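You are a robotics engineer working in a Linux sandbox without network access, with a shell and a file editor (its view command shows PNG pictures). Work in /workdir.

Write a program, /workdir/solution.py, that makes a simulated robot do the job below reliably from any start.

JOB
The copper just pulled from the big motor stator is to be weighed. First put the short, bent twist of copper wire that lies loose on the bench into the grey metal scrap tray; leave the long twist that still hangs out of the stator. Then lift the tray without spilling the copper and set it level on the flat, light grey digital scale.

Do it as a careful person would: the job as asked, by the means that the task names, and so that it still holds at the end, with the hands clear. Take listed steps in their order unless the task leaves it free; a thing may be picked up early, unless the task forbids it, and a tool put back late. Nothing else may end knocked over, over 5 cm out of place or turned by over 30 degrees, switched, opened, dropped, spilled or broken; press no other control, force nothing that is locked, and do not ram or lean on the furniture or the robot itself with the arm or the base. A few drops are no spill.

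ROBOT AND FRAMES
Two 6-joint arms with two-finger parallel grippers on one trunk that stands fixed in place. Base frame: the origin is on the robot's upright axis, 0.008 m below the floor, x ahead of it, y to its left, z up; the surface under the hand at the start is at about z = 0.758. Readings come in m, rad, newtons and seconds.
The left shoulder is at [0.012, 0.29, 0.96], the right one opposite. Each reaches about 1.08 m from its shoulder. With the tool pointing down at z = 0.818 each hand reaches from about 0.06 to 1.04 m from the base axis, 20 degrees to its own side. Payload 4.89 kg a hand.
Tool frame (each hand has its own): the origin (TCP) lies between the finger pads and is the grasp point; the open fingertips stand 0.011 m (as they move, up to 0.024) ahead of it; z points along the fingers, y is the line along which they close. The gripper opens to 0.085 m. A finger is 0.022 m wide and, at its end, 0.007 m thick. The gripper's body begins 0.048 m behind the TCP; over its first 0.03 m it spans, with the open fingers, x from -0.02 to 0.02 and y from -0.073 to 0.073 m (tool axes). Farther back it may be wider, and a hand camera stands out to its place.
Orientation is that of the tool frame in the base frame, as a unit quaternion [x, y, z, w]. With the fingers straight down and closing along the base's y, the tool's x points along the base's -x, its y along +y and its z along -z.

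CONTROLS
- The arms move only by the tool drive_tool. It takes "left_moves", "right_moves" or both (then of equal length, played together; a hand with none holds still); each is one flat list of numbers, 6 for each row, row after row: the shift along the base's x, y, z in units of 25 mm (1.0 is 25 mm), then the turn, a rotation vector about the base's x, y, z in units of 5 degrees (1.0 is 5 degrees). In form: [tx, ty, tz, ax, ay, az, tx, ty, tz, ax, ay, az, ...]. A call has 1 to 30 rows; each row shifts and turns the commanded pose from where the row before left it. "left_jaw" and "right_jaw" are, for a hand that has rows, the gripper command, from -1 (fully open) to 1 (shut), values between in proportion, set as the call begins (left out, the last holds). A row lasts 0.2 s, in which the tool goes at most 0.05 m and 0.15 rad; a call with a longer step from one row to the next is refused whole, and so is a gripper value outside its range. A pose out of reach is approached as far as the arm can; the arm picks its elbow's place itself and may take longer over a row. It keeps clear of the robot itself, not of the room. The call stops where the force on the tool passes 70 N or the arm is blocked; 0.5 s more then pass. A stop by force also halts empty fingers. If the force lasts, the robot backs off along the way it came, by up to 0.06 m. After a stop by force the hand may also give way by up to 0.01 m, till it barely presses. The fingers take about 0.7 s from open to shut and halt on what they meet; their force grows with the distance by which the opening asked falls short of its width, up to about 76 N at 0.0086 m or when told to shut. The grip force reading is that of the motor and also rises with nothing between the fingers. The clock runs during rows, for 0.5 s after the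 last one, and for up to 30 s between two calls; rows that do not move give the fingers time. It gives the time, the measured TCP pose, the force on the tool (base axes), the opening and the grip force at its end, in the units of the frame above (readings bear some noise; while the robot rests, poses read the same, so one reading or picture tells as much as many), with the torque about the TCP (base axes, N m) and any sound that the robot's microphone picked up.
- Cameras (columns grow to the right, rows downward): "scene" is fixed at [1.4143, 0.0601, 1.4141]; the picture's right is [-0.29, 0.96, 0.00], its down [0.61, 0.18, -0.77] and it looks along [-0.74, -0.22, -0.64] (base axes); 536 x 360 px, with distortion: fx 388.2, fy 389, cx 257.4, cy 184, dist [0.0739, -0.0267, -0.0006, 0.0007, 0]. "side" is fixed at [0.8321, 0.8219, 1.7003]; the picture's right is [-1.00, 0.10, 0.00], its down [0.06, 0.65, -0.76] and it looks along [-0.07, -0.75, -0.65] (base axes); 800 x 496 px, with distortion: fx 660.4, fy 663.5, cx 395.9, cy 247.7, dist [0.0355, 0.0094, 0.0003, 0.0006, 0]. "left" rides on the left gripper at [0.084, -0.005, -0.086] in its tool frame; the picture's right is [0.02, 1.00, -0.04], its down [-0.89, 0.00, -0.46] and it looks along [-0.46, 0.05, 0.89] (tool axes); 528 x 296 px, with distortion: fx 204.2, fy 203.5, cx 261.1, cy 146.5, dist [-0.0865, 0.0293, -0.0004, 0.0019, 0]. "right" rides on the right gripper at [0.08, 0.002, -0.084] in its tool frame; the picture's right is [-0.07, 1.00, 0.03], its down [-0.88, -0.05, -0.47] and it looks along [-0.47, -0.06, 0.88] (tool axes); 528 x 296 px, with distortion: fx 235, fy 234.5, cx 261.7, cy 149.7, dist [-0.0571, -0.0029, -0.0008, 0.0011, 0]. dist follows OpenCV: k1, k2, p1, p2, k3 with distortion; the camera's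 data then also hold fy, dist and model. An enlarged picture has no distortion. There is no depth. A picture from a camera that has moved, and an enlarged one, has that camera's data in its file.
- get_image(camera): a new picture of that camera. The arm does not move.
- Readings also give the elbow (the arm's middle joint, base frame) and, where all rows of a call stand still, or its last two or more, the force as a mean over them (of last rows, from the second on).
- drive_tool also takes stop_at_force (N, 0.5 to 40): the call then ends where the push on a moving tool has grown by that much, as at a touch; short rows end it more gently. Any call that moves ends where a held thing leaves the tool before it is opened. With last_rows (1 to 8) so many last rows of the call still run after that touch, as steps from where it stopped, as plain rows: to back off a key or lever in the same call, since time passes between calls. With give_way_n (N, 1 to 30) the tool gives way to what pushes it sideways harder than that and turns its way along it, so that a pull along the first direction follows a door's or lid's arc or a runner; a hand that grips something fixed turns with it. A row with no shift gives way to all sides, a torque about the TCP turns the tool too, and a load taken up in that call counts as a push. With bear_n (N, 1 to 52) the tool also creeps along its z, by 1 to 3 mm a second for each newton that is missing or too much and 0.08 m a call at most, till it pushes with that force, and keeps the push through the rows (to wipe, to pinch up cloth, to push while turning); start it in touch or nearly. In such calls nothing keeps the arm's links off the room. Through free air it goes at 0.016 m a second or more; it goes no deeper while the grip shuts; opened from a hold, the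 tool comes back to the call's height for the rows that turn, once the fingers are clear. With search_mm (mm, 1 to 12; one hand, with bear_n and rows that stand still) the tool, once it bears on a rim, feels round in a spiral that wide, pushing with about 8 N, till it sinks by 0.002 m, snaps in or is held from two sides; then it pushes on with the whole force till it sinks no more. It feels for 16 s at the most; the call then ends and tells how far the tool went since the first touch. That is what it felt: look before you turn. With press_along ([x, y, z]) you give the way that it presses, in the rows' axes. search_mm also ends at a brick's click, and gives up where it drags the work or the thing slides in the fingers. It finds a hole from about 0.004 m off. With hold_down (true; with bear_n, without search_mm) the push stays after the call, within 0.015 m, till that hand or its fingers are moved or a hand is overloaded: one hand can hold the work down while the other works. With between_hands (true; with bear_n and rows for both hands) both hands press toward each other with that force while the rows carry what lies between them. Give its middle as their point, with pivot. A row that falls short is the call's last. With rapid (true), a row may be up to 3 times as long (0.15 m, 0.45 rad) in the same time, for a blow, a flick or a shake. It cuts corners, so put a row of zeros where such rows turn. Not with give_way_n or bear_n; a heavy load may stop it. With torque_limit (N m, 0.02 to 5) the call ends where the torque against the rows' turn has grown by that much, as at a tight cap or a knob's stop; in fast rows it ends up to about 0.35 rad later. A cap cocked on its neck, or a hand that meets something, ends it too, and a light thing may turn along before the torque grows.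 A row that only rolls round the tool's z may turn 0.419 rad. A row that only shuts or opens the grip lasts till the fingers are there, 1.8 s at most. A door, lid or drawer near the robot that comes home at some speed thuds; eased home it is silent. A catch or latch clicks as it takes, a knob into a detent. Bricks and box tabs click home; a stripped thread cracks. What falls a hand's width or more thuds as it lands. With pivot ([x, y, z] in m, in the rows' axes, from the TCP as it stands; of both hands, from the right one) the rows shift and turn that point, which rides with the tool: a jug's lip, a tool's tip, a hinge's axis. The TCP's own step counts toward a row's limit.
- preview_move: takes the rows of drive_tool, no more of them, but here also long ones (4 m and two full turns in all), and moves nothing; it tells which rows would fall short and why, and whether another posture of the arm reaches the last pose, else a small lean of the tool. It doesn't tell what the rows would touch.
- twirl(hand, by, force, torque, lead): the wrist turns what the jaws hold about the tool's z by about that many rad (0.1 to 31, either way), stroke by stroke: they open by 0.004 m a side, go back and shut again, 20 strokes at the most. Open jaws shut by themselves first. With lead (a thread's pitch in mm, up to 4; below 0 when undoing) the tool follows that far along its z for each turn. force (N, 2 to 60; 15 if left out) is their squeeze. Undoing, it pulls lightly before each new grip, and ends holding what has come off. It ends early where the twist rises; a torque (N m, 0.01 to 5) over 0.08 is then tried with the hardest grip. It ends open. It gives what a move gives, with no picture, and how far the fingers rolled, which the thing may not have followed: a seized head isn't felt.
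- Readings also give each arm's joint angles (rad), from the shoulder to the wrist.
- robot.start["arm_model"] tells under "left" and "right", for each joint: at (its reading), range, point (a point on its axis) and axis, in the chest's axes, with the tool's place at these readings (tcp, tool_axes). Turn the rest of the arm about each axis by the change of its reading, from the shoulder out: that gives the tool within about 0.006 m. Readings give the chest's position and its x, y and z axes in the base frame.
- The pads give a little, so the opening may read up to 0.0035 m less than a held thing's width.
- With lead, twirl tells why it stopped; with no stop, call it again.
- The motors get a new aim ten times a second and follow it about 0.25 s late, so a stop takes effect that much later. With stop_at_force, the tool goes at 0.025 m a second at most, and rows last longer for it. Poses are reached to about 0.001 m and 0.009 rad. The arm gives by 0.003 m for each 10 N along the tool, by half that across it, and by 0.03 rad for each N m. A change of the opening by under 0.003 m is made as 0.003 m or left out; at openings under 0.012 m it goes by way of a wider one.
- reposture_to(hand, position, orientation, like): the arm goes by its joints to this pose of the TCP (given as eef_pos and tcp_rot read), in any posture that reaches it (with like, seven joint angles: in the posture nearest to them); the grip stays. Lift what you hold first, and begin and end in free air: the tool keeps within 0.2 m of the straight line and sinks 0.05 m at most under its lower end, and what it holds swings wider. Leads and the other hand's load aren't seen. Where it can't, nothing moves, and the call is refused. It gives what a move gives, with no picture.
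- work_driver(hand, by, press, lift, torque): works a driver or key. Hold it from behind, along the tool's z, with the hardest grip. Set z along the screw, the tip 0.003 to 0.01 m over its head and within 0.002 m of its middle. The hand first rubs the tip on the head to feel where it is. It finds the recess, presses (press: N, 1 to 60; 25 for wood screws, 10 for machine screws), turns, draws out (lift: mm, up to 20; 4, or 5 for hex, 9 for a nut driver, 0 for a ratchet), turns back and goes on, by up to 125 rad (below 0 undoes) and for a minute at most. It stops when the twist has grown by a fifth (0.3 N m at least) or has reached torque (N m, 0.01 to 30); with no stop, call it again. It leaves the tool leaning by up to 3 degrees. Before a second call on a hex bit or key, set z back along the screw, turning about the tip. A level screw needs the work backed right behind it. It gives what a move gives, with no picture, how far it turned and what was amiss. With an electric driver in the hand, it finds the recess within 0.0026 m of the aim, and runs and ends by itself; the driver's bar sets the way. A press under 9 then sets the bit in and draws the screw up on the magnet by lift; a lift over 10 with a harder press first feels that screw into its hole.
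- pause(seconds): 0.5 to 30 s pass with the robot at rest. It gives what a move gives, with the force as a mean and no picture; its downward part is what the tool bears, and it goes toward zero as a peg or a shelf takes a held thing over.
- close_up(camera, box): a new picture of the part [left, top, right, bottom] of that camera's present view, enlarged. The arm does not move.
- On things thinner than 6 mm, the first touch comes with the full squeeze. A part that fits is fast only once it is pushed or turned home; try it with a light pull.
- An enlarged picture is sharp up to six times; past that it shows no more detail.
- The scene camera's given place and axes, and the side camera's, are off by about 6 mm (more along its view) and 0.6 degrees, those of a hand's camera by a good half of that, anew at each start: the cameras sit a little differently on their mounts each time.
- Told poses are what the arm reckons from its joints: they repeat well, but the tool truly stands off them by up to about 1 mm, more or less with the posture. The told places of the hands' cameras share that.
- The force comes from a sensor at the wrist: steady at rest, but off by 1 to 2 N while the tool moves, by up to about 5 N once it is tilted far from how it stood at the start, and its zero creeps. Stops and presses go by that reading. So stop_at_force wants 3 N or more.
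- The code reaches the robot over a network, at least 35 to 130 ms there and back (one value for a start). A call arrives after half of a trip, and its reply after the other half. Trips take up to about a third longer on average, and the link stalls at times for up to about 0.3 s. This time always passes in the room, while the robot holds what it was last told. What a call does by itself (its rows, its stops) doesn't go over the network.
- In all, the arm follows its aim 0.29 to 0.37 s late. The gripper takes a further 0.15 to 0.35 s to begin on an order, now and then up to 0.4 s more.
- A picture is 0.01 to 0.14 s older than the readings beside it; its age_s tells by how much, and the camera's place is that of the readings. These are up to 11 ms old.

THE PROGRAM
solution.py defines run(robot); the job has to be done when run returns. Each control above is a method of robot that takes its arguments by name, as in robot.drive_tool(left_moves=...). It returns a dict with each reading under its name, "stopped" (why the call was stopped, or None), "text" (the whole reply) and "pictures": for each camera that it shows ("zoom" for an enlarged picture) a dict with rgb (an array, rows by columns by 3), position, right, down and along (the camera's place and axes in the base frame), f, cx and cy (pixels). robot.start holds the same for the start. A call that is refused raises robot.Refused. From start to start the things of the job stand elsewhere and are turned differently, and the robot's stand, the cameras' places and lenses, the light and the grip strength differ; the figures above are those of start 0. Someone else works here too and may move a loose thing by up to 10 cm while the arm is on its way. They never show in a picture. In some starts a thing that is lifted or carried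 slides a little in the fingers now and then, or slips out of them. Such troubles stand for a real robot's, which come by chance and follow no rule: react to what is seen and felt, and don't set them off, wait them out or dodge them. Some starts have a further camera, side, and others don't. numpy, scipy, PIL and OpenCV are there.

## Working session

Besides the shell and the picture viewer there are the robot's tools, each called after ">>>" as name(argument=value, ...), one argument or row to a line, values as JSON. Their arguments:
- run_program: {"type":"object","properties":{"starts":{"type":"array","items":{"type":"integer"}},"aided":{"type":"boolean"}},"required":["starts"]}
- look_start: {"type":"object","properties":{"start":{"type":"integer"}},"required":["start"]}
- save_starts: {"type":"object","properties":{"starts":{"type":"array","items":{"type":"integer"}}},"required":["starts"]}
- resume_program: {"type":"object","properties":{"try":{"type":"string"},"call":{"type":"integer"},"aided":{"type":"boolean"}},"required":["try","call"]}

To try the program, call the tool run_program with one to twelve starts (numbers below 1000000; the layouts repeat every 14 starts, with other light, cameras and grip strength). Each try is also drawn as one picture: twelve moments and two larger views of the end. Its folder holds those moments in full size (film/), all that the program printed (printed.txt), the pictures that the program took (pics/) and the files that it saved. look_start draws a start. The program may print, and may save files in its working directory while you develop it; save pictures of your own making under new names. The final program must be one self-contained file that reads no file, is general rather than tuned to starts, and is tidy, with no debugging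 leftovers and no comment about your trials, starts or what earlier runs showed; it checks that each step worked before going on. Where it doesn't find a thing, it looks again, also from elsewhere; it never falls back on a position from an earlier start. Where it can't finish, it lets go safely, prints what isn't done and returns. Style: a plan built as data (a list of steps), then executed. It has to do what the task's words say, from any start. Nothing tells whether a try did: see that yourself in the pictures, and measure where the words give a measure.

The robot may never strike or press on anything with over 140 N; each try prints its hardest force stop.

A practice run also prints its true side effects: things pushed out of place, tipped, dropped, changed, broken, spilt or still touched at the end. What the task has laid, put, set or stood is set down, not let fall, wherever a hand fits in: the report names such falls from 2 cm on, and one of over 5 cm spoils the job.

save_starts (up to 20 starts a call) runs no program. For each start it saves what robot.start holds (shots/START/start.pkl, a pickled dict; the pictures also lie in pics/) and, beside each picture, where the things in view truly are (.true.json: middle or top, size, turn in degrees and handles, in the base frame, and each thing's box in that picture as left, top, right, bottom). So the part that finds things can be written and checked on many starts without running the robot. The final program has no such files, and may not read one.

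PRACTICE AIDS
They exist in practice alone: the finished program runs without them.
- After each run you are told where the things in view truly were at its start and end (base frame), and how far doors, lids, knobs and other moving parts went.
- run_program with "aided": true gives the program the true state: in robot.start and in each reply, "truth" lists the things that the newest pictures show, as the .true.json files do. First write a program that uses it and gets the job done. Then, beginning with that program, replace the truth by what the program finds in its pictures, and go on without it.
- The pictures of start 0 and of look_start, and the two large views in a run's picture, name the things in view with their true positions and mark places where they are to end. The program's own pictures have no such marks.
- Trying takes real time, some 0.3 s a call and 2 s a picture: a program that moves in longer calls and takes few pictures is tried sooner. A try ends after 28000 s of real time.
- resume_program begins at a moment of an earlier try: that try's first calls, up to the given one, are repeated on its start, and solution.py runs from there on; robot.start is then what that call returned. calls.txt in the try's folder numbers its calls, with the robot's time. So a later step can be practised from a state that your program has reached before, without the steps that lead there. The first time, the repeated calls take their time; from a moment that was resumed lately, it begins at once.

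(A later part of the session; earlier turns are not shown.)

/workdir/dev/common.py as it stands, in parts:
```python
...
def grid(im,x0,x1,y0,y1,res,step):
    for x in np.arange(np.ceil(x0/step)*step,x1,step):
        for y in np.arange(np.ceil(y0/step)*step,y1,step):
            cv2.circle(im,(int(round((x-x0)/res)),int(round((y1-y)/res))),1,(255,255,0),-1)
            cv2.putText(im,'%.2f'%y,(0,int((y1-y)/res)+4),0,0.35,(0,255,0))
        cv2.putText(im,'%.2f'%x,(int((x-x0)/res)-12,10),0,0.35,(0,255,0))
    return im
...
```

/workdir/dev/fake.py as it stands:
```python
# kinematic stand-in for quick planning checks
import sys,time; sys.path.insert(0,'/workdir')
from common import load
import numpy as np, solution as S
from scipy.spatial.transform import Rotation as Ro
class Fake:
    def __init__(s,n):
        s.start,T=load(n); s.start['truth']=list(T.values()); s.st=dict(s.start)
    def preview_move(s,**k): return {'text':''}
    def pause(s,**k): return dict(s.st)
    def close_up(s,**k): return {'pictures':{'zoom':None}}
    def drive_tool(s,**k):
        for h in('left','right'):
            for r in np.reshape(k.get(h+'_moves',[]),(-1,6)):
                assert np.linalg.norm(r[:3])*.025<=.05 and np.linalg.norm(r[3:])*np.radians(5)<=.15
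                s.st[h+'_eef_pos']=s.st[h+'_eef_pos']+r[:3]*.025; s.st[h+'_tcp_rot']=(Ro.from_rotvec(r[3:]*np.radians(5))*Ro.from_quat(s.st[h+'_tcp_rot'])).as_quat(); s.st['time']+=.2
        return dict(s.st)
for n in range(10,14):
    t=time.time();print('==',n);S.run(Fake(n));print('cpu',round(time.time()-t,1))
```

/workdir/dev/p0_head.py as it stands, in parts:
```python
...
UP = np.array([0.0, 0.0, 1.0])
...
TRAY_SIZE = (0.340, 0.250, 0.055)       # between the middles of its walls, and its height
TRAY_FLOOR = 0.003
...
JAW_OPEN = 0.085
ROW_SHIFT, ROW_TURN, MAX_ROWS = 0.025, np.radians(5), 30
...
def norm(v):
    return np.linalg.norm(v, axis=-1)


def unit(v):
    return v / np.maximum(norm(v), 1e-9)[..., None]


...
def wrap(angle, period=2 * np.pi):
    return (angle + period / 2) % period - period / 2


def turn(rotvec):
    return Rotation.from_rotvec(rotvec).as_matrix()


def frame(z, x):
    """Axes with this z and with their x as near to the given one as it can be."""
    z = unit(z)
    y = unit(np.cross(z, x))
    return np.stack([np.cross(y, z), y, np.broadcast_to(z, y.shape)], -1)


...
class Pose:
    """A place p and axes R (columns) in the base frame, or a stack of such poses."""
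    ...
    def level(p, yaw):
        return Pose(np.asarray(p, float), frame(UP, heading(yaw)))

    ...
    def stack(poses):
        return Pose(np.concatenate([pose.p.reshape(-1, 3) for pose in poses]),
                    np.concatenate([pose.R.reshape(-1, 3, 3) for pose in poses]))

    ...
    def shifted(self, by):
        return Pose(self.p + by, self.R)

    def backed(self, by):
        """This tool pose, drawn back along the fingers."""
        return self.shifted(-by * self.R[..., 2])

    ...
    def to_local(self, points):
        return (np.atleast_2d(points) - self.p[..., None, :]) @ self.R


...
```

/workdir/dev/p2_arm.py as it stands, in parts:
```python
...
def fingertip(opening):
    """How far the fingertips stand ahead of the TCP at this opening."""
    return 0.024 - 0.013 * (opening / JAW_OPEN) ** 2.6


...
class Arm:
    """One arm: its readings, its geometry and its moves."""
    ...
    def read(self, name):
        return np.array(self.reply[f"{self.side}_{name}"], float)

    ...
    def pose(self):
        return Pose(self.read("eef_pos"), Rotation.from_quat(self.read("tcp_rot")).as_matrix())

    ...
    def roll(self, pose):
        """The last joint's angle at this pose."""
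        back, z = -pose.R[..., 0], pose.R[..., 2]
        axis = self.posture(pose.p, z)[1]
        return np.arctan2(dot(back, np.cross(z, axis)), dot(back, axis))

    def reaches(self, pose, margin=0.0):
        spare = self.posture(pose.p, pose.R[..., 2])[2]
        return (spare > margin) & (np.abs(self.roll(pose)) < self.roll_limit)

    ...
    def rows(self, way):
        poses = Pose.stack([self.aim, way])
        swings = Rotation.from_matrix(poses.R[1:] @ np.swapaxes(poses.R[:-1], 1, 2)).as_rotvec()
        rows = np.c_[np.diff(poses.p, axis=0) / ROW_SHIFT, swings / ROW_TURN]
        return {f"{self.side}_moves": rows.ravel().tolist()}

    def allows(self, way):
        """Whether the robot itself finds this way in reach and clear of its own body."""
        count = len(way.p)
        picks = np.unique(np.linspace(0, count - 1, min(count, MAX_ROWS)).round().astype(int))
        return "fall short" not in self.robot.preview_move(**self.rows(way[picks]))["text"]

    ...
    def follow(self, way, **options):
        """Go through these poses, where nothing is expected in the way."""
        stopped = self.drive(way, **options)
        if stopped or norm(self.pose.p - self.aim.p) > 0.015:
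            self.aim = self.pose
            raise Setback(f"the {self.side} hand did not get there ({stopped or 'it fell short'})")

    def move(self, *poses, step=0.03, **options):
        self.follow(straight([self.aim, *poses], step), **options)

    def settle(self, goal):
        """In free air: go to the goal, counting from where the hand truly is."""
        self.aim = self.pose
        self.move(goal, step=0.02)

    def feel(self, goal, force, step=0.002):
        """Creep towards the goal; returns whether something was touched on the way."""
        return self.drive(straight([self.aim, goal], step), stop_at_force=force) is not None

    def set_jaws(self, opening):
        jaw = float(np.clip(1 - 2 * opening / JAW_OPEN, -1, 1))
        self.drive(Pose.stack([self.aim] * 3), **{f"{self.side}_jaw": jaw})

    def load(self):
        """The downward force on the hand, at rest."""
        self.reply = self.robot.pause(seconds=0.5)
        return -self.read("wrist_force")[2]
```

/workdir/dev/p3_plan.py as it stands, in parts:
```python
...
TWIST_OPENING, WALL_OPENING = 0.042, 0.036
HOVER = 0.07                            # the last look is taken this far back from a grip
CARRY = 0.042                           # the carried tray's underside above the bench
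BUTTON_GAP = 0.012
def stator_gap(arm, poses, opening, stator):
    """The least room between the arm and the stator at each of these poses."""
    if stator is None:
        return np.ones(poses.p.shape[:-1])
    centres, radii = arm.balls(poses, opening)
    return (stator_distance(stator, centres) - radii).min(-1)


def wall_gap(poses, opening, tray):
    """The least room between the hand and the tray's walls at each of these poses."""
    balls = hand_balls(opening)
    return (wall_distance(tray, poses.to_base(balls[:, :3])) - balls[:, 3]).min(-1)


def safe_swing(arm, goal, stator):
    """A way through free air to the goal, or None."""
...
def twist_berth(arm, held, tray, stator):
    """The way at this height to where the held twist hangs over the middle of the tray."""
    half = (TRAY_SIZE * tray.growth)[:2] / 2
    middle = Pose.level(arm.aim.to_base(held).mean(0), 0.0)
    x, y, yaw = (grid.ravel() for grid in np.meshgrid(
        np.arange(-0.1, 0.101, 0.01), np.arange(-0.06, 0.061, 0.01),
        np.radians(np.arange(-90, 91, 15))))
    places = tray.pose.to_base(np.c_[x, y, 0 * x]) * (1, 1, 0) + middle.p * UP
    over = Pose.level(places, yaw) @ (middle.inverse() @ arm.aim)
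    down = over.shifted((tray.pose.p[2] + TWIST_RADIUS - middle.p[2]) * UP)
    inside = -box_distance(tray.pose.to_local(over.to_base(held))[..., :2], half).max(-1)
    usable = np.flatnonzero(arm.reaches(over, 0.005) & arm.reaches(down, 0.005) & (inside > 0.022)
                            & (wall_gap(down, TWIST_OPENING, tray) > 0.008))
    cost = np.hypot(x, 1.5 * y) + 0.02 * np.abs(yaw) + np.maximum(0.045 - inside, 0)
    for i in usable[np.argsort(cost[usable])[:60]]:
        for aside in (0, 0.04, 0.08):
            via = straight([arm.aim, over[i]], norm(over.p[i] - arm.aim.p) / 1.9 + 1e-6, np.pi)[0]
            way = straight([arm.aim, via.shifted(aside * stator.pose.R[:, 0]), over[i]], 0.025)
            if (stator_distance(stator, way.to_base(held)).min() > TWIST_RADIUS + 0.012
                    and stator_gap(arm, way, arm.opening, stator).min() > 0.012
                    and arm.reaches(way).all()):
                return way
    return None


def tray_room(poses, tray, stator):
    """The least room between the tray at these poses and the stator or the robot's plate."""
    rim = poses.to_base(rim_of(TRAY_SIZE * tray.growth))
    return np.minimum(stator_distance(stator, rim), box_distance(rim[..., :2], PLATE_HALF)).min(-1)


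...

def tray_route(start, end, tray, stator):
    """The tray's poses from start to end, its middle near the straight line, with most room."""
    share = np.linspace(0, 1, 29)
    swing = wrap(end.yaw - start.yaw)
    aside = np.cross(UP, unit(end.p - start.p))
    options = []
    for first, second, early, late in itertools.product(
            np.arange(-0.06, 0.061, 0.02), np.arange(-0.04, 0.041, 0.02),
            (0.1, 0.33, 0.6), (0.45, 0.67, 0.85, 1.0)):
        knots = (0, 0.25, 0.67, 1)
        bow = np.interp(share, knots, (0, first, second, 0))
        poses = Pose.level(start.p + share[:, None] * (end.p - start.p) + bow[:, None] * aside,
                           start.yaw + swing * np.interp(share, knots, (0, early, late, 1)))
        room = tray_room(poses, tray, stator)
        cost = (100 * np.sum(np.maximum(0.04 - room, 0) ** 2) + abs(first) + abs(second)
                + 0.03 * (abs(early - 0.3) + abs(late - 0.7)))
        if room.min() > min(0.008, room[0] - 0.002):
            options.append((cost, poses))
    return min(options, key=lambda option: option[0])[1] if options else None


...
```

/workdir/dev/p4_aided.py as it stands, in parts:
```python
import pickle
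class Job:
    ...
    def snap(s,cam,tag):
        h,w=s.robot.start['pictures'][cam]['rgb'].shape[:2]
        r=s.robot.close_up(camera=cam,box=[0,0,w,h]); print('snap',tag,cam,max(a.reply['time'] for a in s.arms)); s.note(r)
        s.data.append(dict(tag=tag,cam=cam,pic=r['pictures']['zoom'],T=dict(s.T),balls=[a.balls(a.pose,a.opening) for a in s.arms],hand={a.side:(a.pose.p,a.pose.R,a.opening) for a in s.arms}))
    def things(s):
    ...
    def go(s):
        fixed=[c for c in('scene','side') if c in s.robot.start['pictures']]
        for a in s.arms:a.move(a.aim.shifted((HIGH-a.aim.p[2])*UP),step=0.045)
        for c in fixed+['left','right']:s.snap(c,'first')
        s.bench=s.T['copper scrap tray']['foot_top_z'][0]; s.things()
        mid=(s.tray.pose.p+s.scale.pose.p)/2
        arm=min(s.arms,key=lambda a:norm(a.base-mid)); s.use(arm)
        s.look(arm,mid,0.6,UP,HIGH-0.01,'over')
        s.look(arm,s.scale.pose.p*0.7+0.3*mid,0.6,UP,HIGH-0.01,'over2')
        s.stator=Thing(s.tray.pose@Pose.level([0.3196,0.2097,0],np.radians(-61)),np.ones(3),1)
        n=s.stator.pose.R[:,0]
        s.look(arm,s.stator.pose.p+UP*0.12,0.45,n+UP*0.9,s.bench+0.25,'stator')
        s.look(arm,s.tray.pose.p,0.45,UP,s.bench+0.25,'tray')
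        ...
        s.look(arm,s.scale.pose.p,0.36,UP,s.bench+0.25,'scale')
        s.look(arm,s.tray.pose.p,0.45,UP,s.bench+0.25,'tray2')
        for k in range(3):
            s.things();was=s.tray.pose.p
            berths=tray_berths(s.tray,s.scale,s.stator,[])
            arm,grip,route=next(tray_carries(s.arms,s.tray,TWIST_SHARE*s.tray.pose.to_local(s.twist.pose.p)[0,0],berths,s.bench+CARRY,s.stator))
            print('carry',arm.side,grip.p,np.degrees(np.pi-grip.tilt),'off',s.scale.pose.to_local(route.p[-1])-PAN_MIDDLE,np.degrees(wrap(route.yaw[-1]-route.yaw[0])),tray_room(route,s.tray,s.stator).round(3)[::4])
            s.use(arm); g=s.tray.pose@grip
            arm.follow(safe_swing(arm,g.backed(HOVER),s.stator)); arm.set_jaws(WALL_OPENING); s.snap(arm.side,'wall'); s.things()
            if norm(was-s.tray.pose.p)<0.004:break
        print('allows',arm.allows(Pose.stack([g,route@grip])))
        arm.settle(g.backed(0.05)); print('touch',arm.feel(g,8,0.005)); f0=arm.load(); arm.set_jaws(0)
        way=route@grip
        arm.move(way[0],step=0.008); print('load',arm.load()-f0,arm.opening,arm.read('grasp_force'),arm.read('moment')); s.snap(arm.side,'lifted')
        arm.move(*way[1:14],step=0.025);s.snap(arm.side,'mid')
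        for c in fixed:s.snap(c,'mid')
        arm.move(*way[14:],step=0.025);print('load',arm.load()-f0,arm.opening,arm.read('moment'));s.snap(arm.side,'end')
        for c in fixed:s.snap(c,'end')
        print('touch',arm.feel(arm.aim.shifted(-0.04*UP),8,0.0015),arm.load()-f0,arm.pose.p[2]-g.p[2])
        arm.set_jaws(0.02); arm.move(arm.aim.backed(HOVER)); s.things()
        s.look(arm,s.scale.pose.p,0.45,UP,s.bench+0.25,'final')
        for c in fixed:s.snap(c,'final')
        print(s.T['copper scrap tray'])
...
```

View /workdir/dev/a.png

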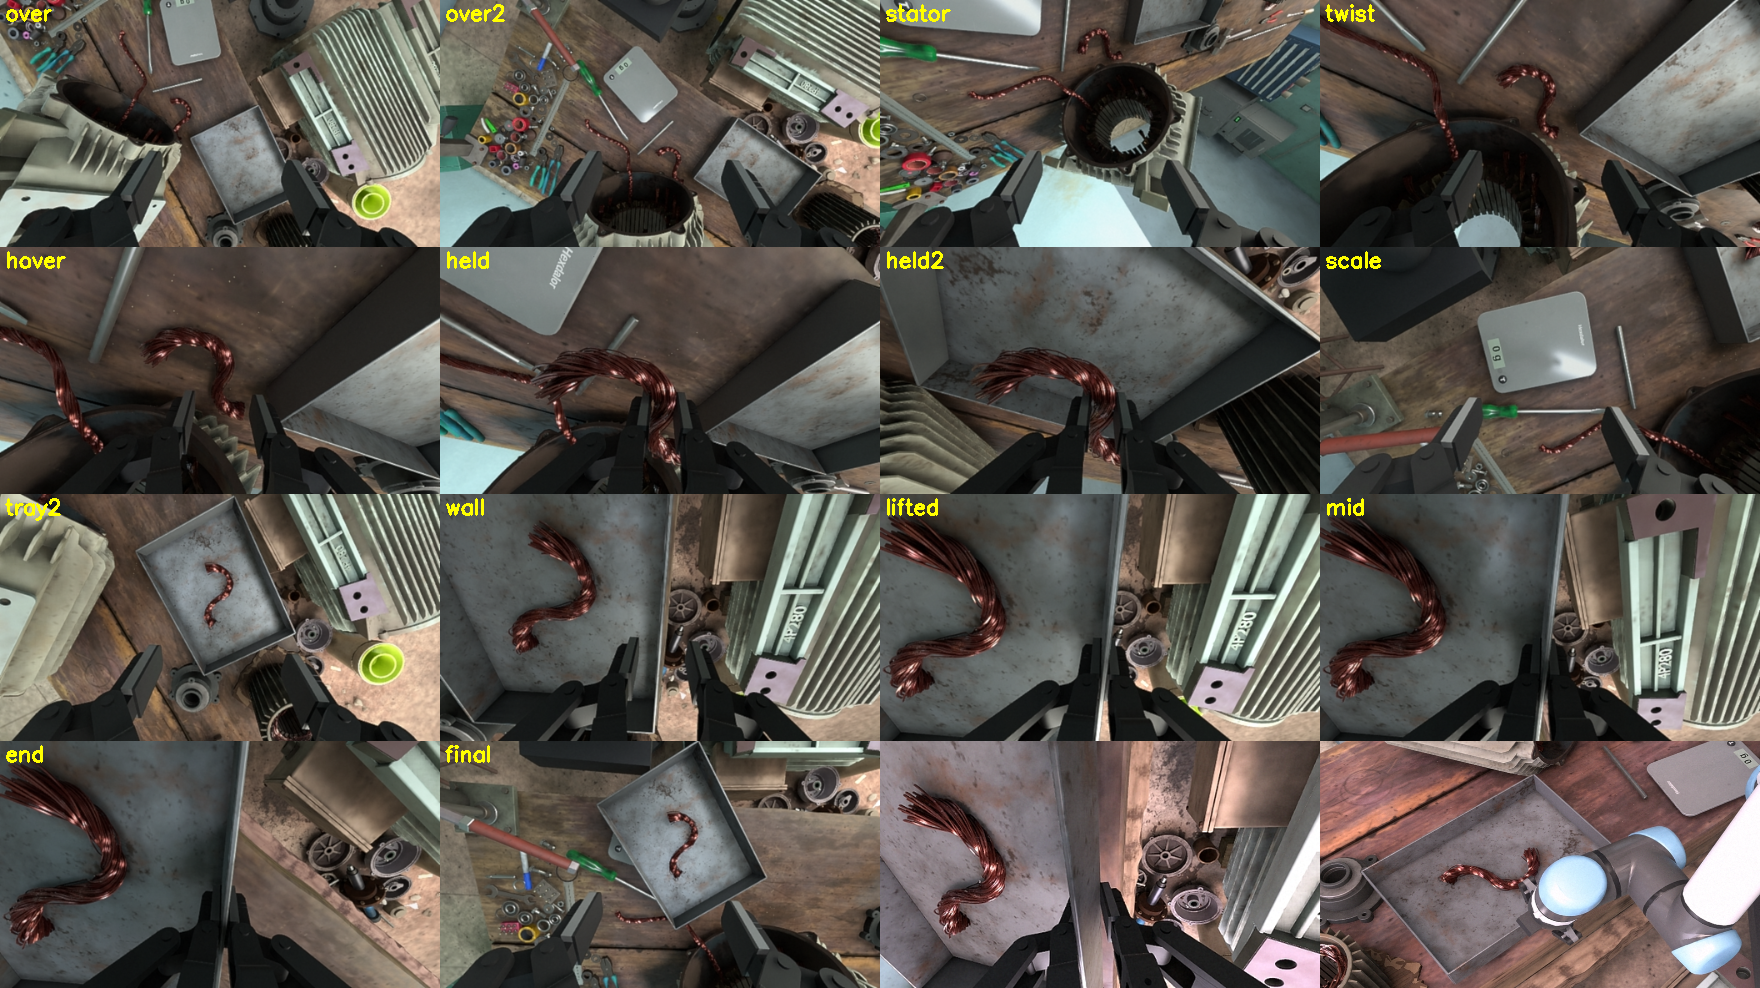

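```bash
cd /workdir/dev; python3 - <<'E'
s=open('p3_plan.py').read()
a=s.index('def tray_route(');
s=s[:a]+'''def tray_routes(start, end, tray, stator):
    """Ways for the tray from start to end, the roomiest first. Its middle stays near the straight
    line, and so over the bench."""
    share, knots = np.linspace(0, 1, 25), (0, 0.25, 0.67, 1)
    shapes = np.array(list(itertools.product(
        np.arange(-0.06, 0.061, 0.02), np.arange(-0.04, 0.041, 0.02),
        (0.1, 0.33, 0.6, 0.85), (0.45, 0.67, 0.85, 1.0))))
    bow = np.array([np.interp(share, knots, (0, *shape[:2], 0)) for shape in shapes])
    turned = np.array([np.interp(share, knots, (0, *shape[2:], 1)) for shape in shapes])
    aside = np.cross(UP, unit(end.p - start.p))
    routes = Pose.level(start.p + share[:, None] * (end.p - start.p) + bow[..., None] * aside,
                        start.yaw + wrap(end.yaw - start.yaw) * turned)
    room = tray_room(routes, tray, stator)
    cost = (100 * np.sum(np.maximum(0.04 - room, 0) ** 2, 1)
            + np.abs(shapes - (0, 0, 0.3, 0.7)) @ (1, 1, 0.03, 0.03))
    usable = np.flatnonzero(room.min(1) > min(0.012, room[0, [0, -1]].min() - 0.002))
    return routes[usable[np.argsort(cost[usable])[:40]]]


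def wall_grips(tray, balance):
    """Costs and poses, in the tray's frame, of grips on its long walls near the balance point,
    with the inner fingertip down on its floor."""
    size = TRAY_SIZE * tray.growth
    wall, flip, shift, lean = (grid.ravel() for grid in np.meshgrid(
        [-1, 1], [-1, 1], np.arange(-0.03, 0.031, 0.01), np.radians(np.arange(-30, 31, 6))))
    along = np.outer(flip, (1.0, 0, 0))
    tips = np.c_[balance + shift, wall * size[1] / 2, TRAY_FLOOR + 0.011 * np.abs(np.sin(lean))]
    poses = Pose(tips, frame(along * np.tan(lean)[:, None] - UP, along)).backed(fingertip(0))
    usable = wall_gap(tray.pose @ poses, WALL_OPENING, tray) > 0.007
    return (0.8 * np.abs(shift) + 0.1 * lean ** 2)[usable], poses[usable]


def banked(grip, bank):
    """A wall grip, in the tray's frame, once the tray's weight has levered the jaws apart so that
    the hand leans outward by this angle. The outer fingertip stays at the wall's foot."""
    wall = np.sign(grip.p[..., 1:2])
    tip = grip.backed(-fingertip(0)).p
    lean = turn(-wall * bank * np.array([1.0, 0, 0]))
    return Pose(tip, lean) @ grip.shifted(-tip - wall * np.array([0, PRY * bank / 2, 0]))


def tray_carries(arms, tray, balance, berths, height, stator):
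    """Yields (arm, grip in the tray's frame, route of the tray), the best first."""
    costs, grips = wall_grips(tray, balance)
    start = Pose.level(np.r_[tray.pose.p[:2], height], tray.pose.yaw)

    def holds(arm, grip):
        return [banked(grip, max(arm.bank + spread, 0)) for spread in (-0.12, 0.1)]

    def clear(arm, poses):
        return stator_gap(arm, poses, WALL_OPENING, stator) > 0.02

    options = []
    for arm in arms:
        taken = tray.pose @ grips
        usable = np.flatnonzero(arm.reaches(taken, 0.003) & clear(arm, taken)
                                & arm.reaches(taken.backed(WALL_HOVER), 0.003))
        for number, (cost, berth) in enumerate(berths if len(usable) else []):
            cost += 0.015 * abs(wrap(berth.yaw - start.yaw))
            fits = np.all([arm.reaches(berth @ hold) for hold in holds(arm, grips[usable])], 0)
            options += [(cost + costs[i] + 0.03 * norm(taken.p[i] - arm.base), arm, i, number)
                        for i in usable[fits]]
    routes = {}
    for _, arm, i, number in sorted(options, key=lambda option: option[0])[:1500]:
        if number not in routes:
            berth = berths[number][1]
            end = berth.shifted((height - berth.p[2]) * UP)
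            routes[number] = tray_routes(start, end, tray, stator)
        ways = [routes[number] @ hold for hold in holds(arm, grips[i])]
        fits = np.all([arm.reaches(way).all(1) & (np.abs(np.diff(arm.roll(way))) < 1).all(1)
                       for way in ways], 0)
        for k in np.flatnonzero(fits)[:5]:
            if all(clear(arm, way[k]).all() for way in ways):
                yield arm, grips[i], routes[number][k]
                break


'''
s=s.replace('''HOVER = 0.07                            # the last look is taken this far back from a grip
''','''HOVER, WALL_HOVER = 0.07, 0.08          # the last look is taken this far back from a grip
PRY = 0.043                             # how far the tray levers the jaws open for each rad of sag
''')
s=s.replace('''    cost = np.hypot(x, 1.5 * y) + 0.02''','''    near_wall = np.sign(tray.pose.to_local(arm.base)[0, 1])
    cost = np.hypot(x, y - 0.03 * near_wall) + 0.02''')
open('p3_plan.py','w').write(s)
s=open('p4_aided.py').read()
a=s.index("            arm.follow(safe_swing(arm,g.backed(HOVER),s.stator)); arm.set_jaws(WALL_OPENING)");b=s.index("        arm.move(*way[1:14]")
s=s[:a]+'''            arm.follow(safe_swing(arm,g.backed(WALL_HOVER),s.stator)); arm.set_jaws(WALL_OPENING); s.snap(arm.side,'wall'); s.things()
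            if norm(was-s.tray.pose.p)<0.004:break
        print('allows',arm.allows(Pose.stack([g,route@banked(grip,arm.bank)])))
        arm.settle(g.backed(0.06)); print('touch',arm.feel(g.backed(0.008),6,0.005)); arm.set_jaws(0.018)
        print('floor',arm.feel(g.backed(-0.008),4,0.001),arm.pose.p-g.p); arm.move(arm.pose.shifted(0.001*UP))
        f0=arm.load(); arm.set_jaws(0); w0=arm.opening; s.snap(arm.side,'closed'); print('closed',w0,arm.read('grasp_force'))
        grip=grip.shifted((arm.aim.p[2]-g.p[2])*UP); low=s.tray.pose.shifted(0.008*UP); b=0
        arm.move(low@grip,step=0.004)
        for k in range(14):
            arm.move(low@banked(grip,b+0.035)); nb=max(arm.opening-w0,0)/PRY; print('bank',np.degrees(nb),arm.read('grasp_force'))
            done=nb<b+0.02; b=nb
            if done or b>0.7:break
        way=route@banked(grip,b+0.02)
        arm.move(way[0],step=0.006); print('load',arm.load()-f0,arm.opening,arm.read('grasp_force'),arm.read('moment')); s.snap(arm.side,'lifted')
'''+s[b:]
s=s.replace("arm.set_jaws(0.02); arm.move(arm.aim.backed(HOVER))","arm.set_jaws(arm.opening+0.018); arm.move(arm.aim.shifted(WALL_HOVER*UP))")
s=s.replace("        for c in fixed+['left','right']:s.snap(c,'first')","""        for a in s.arms:
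            a.set_jaws(0); f=a.read('grasp_force'); a.bank=np.radians(np.clip((38-f)*1.7,0,35)); print('strength',f); a.set_jaws(JAW_OPEN)
        for c in fixed+['left','right']:s.snap(c,'first')""")
s=s.replace("import pickle","""import pickle,builtins
def print(*a):
    with open('log.txt','a') as f: builtins.print(*a,file=f)
def _allows(self,way):
    count=len(way.p);picks=np.unique(np.linspace(0,count-1,min(count,MAX_ROWS)).round().astype(int))
    t=self.robot.preview_move(**self.rows(way[picks]))['text']
    if 'fall short' in t: print('PREVIEW',way.p[-1],t[:260])
    return 'fall short' not in t
Arm.allows=_allows""")
open('p4_aided.py','w').write(s)
E
cat p0_head.py p2_arm.py p3_plan.py p4_aided.py > ../solution.py; sed -i 's/range(10,14)/range(14)/' fake.py; rm -f log.txt; python3 fake.py | tr '\n' ' '; grep "^carry" log.txt | cut -c1-150
```

```text
== 0 cpu 1.4 == 1 cpu 1.6 == 2 cpu 1.3 == 3 cpu 2.9 == 4 cpu 1.3 == 5 cpu 1.1 == 6 cpu 1.2 == 7 cpu 1.2 == 8 cpu 1.2 == 9 cpu 1.2 == 10 cpu 2.7 == 11 cpu 2.0 == 12 cpu 1.1 == 13 cpu 1.4 carry right [ 0.0396 -0.125   0.027 ] 0.0 off [[-0.027 -0.018  0.024]] -52.99999999999996 [0.015 0.052 0.058 0.048 0.035 0.063 0.112]
carry right [ 0.0394 -0.125   0.027 ] 0.0 off [[-0.024 -0.024  0.024]] -60.99999999999997 [0.016 0.062 0.081 0.055 0.016 0.052 0.106]
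carry right [ 0.0393 -0.125   0.027 ] 0.0 off [[-0.027 -0.018  0.024]] -57.000000000000014 [0.015 0.076 0.077 0.05  0.018 0.052 0.101]
carry right [ 0.0394 -0.125   0.027 ] 0.0 off [[-0.048 -0.018  0.024]] -49.99999999999994 [0.016 0.059 0.063 0.043 0.018 0.037 0.022]
carry left [ 0.0395 -0.125   0.027 ] 0.0 off [[-0.027 -0.018  0.024]] -59.99999999999993 [0.015 0.062 0.081 0.055 0.017 0.053 0.105]
carry right [ 0.0395 -0.125   0.027 ] 0.0 off [[-0.03  -0.012  0.024]] -58.99999999999999 [0.016 0.064 0.066 0.045 0.021 0.057 0.11 ]
carry left [ 0.0395 -0.125   0.027 ] 0.0 off [[-0.027 -0.018  0.024]] -54.0 [0.016 0.051 0.055 0.044 0.03  0.062 0.11 ]
carry right [ 0.0394 -0.125   0.027 ] 0.0 off [[-0.03  -0.012  0.024]] -55.99999999999998 [0.016 0.076 0.079 0.051 0.025 0.06  0.11 ]
carry right [ 0.0397 -0.125   0.027 ] 0.0 off [[-0.027 -0.018  0.024]] -47.00000000000003 [0.015 0.047 0.039 0.036 0.041 0.062 0.104]
carry left [ 0.0396 -0.125   0.027 ] 0.0 off [[-0.027 -0.018  0.024]] -48.000000000000014 [0.016 0.047 0.039 0.036 0.04  0.064 0.107]
carry left [ 0.0396 -0.125   0.027 ] 0.0 off [[-0.033 -0.006  0.024]] 91.99999999999997 [0.016 0.041 0.035 0.026 0.029 0.033 0.055]
carry left [ 0.0395 -0.125   0.027 ] 0.0 off [[-0.03  -0.024  0.024]] -58.99999999999999 [0.016 0.062 0.08  0.055 0.013 0.047 0.097]
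carry left [ 0.0394 -0.125   0.027 ] 0.0 off [[-0.03  -0.012  0.024]] -50.999999999999986 [0.016 0.05  0.056 0.047 0.033 0.059 0.104]
carry left [ 0.0394 -0.125   0.027 ] 0.0 off [[-0.024 -0.024  0.024]] -61.00000000000002 [0.015 0.064 0.084 0.059 0.019 0.056 0.111]
```

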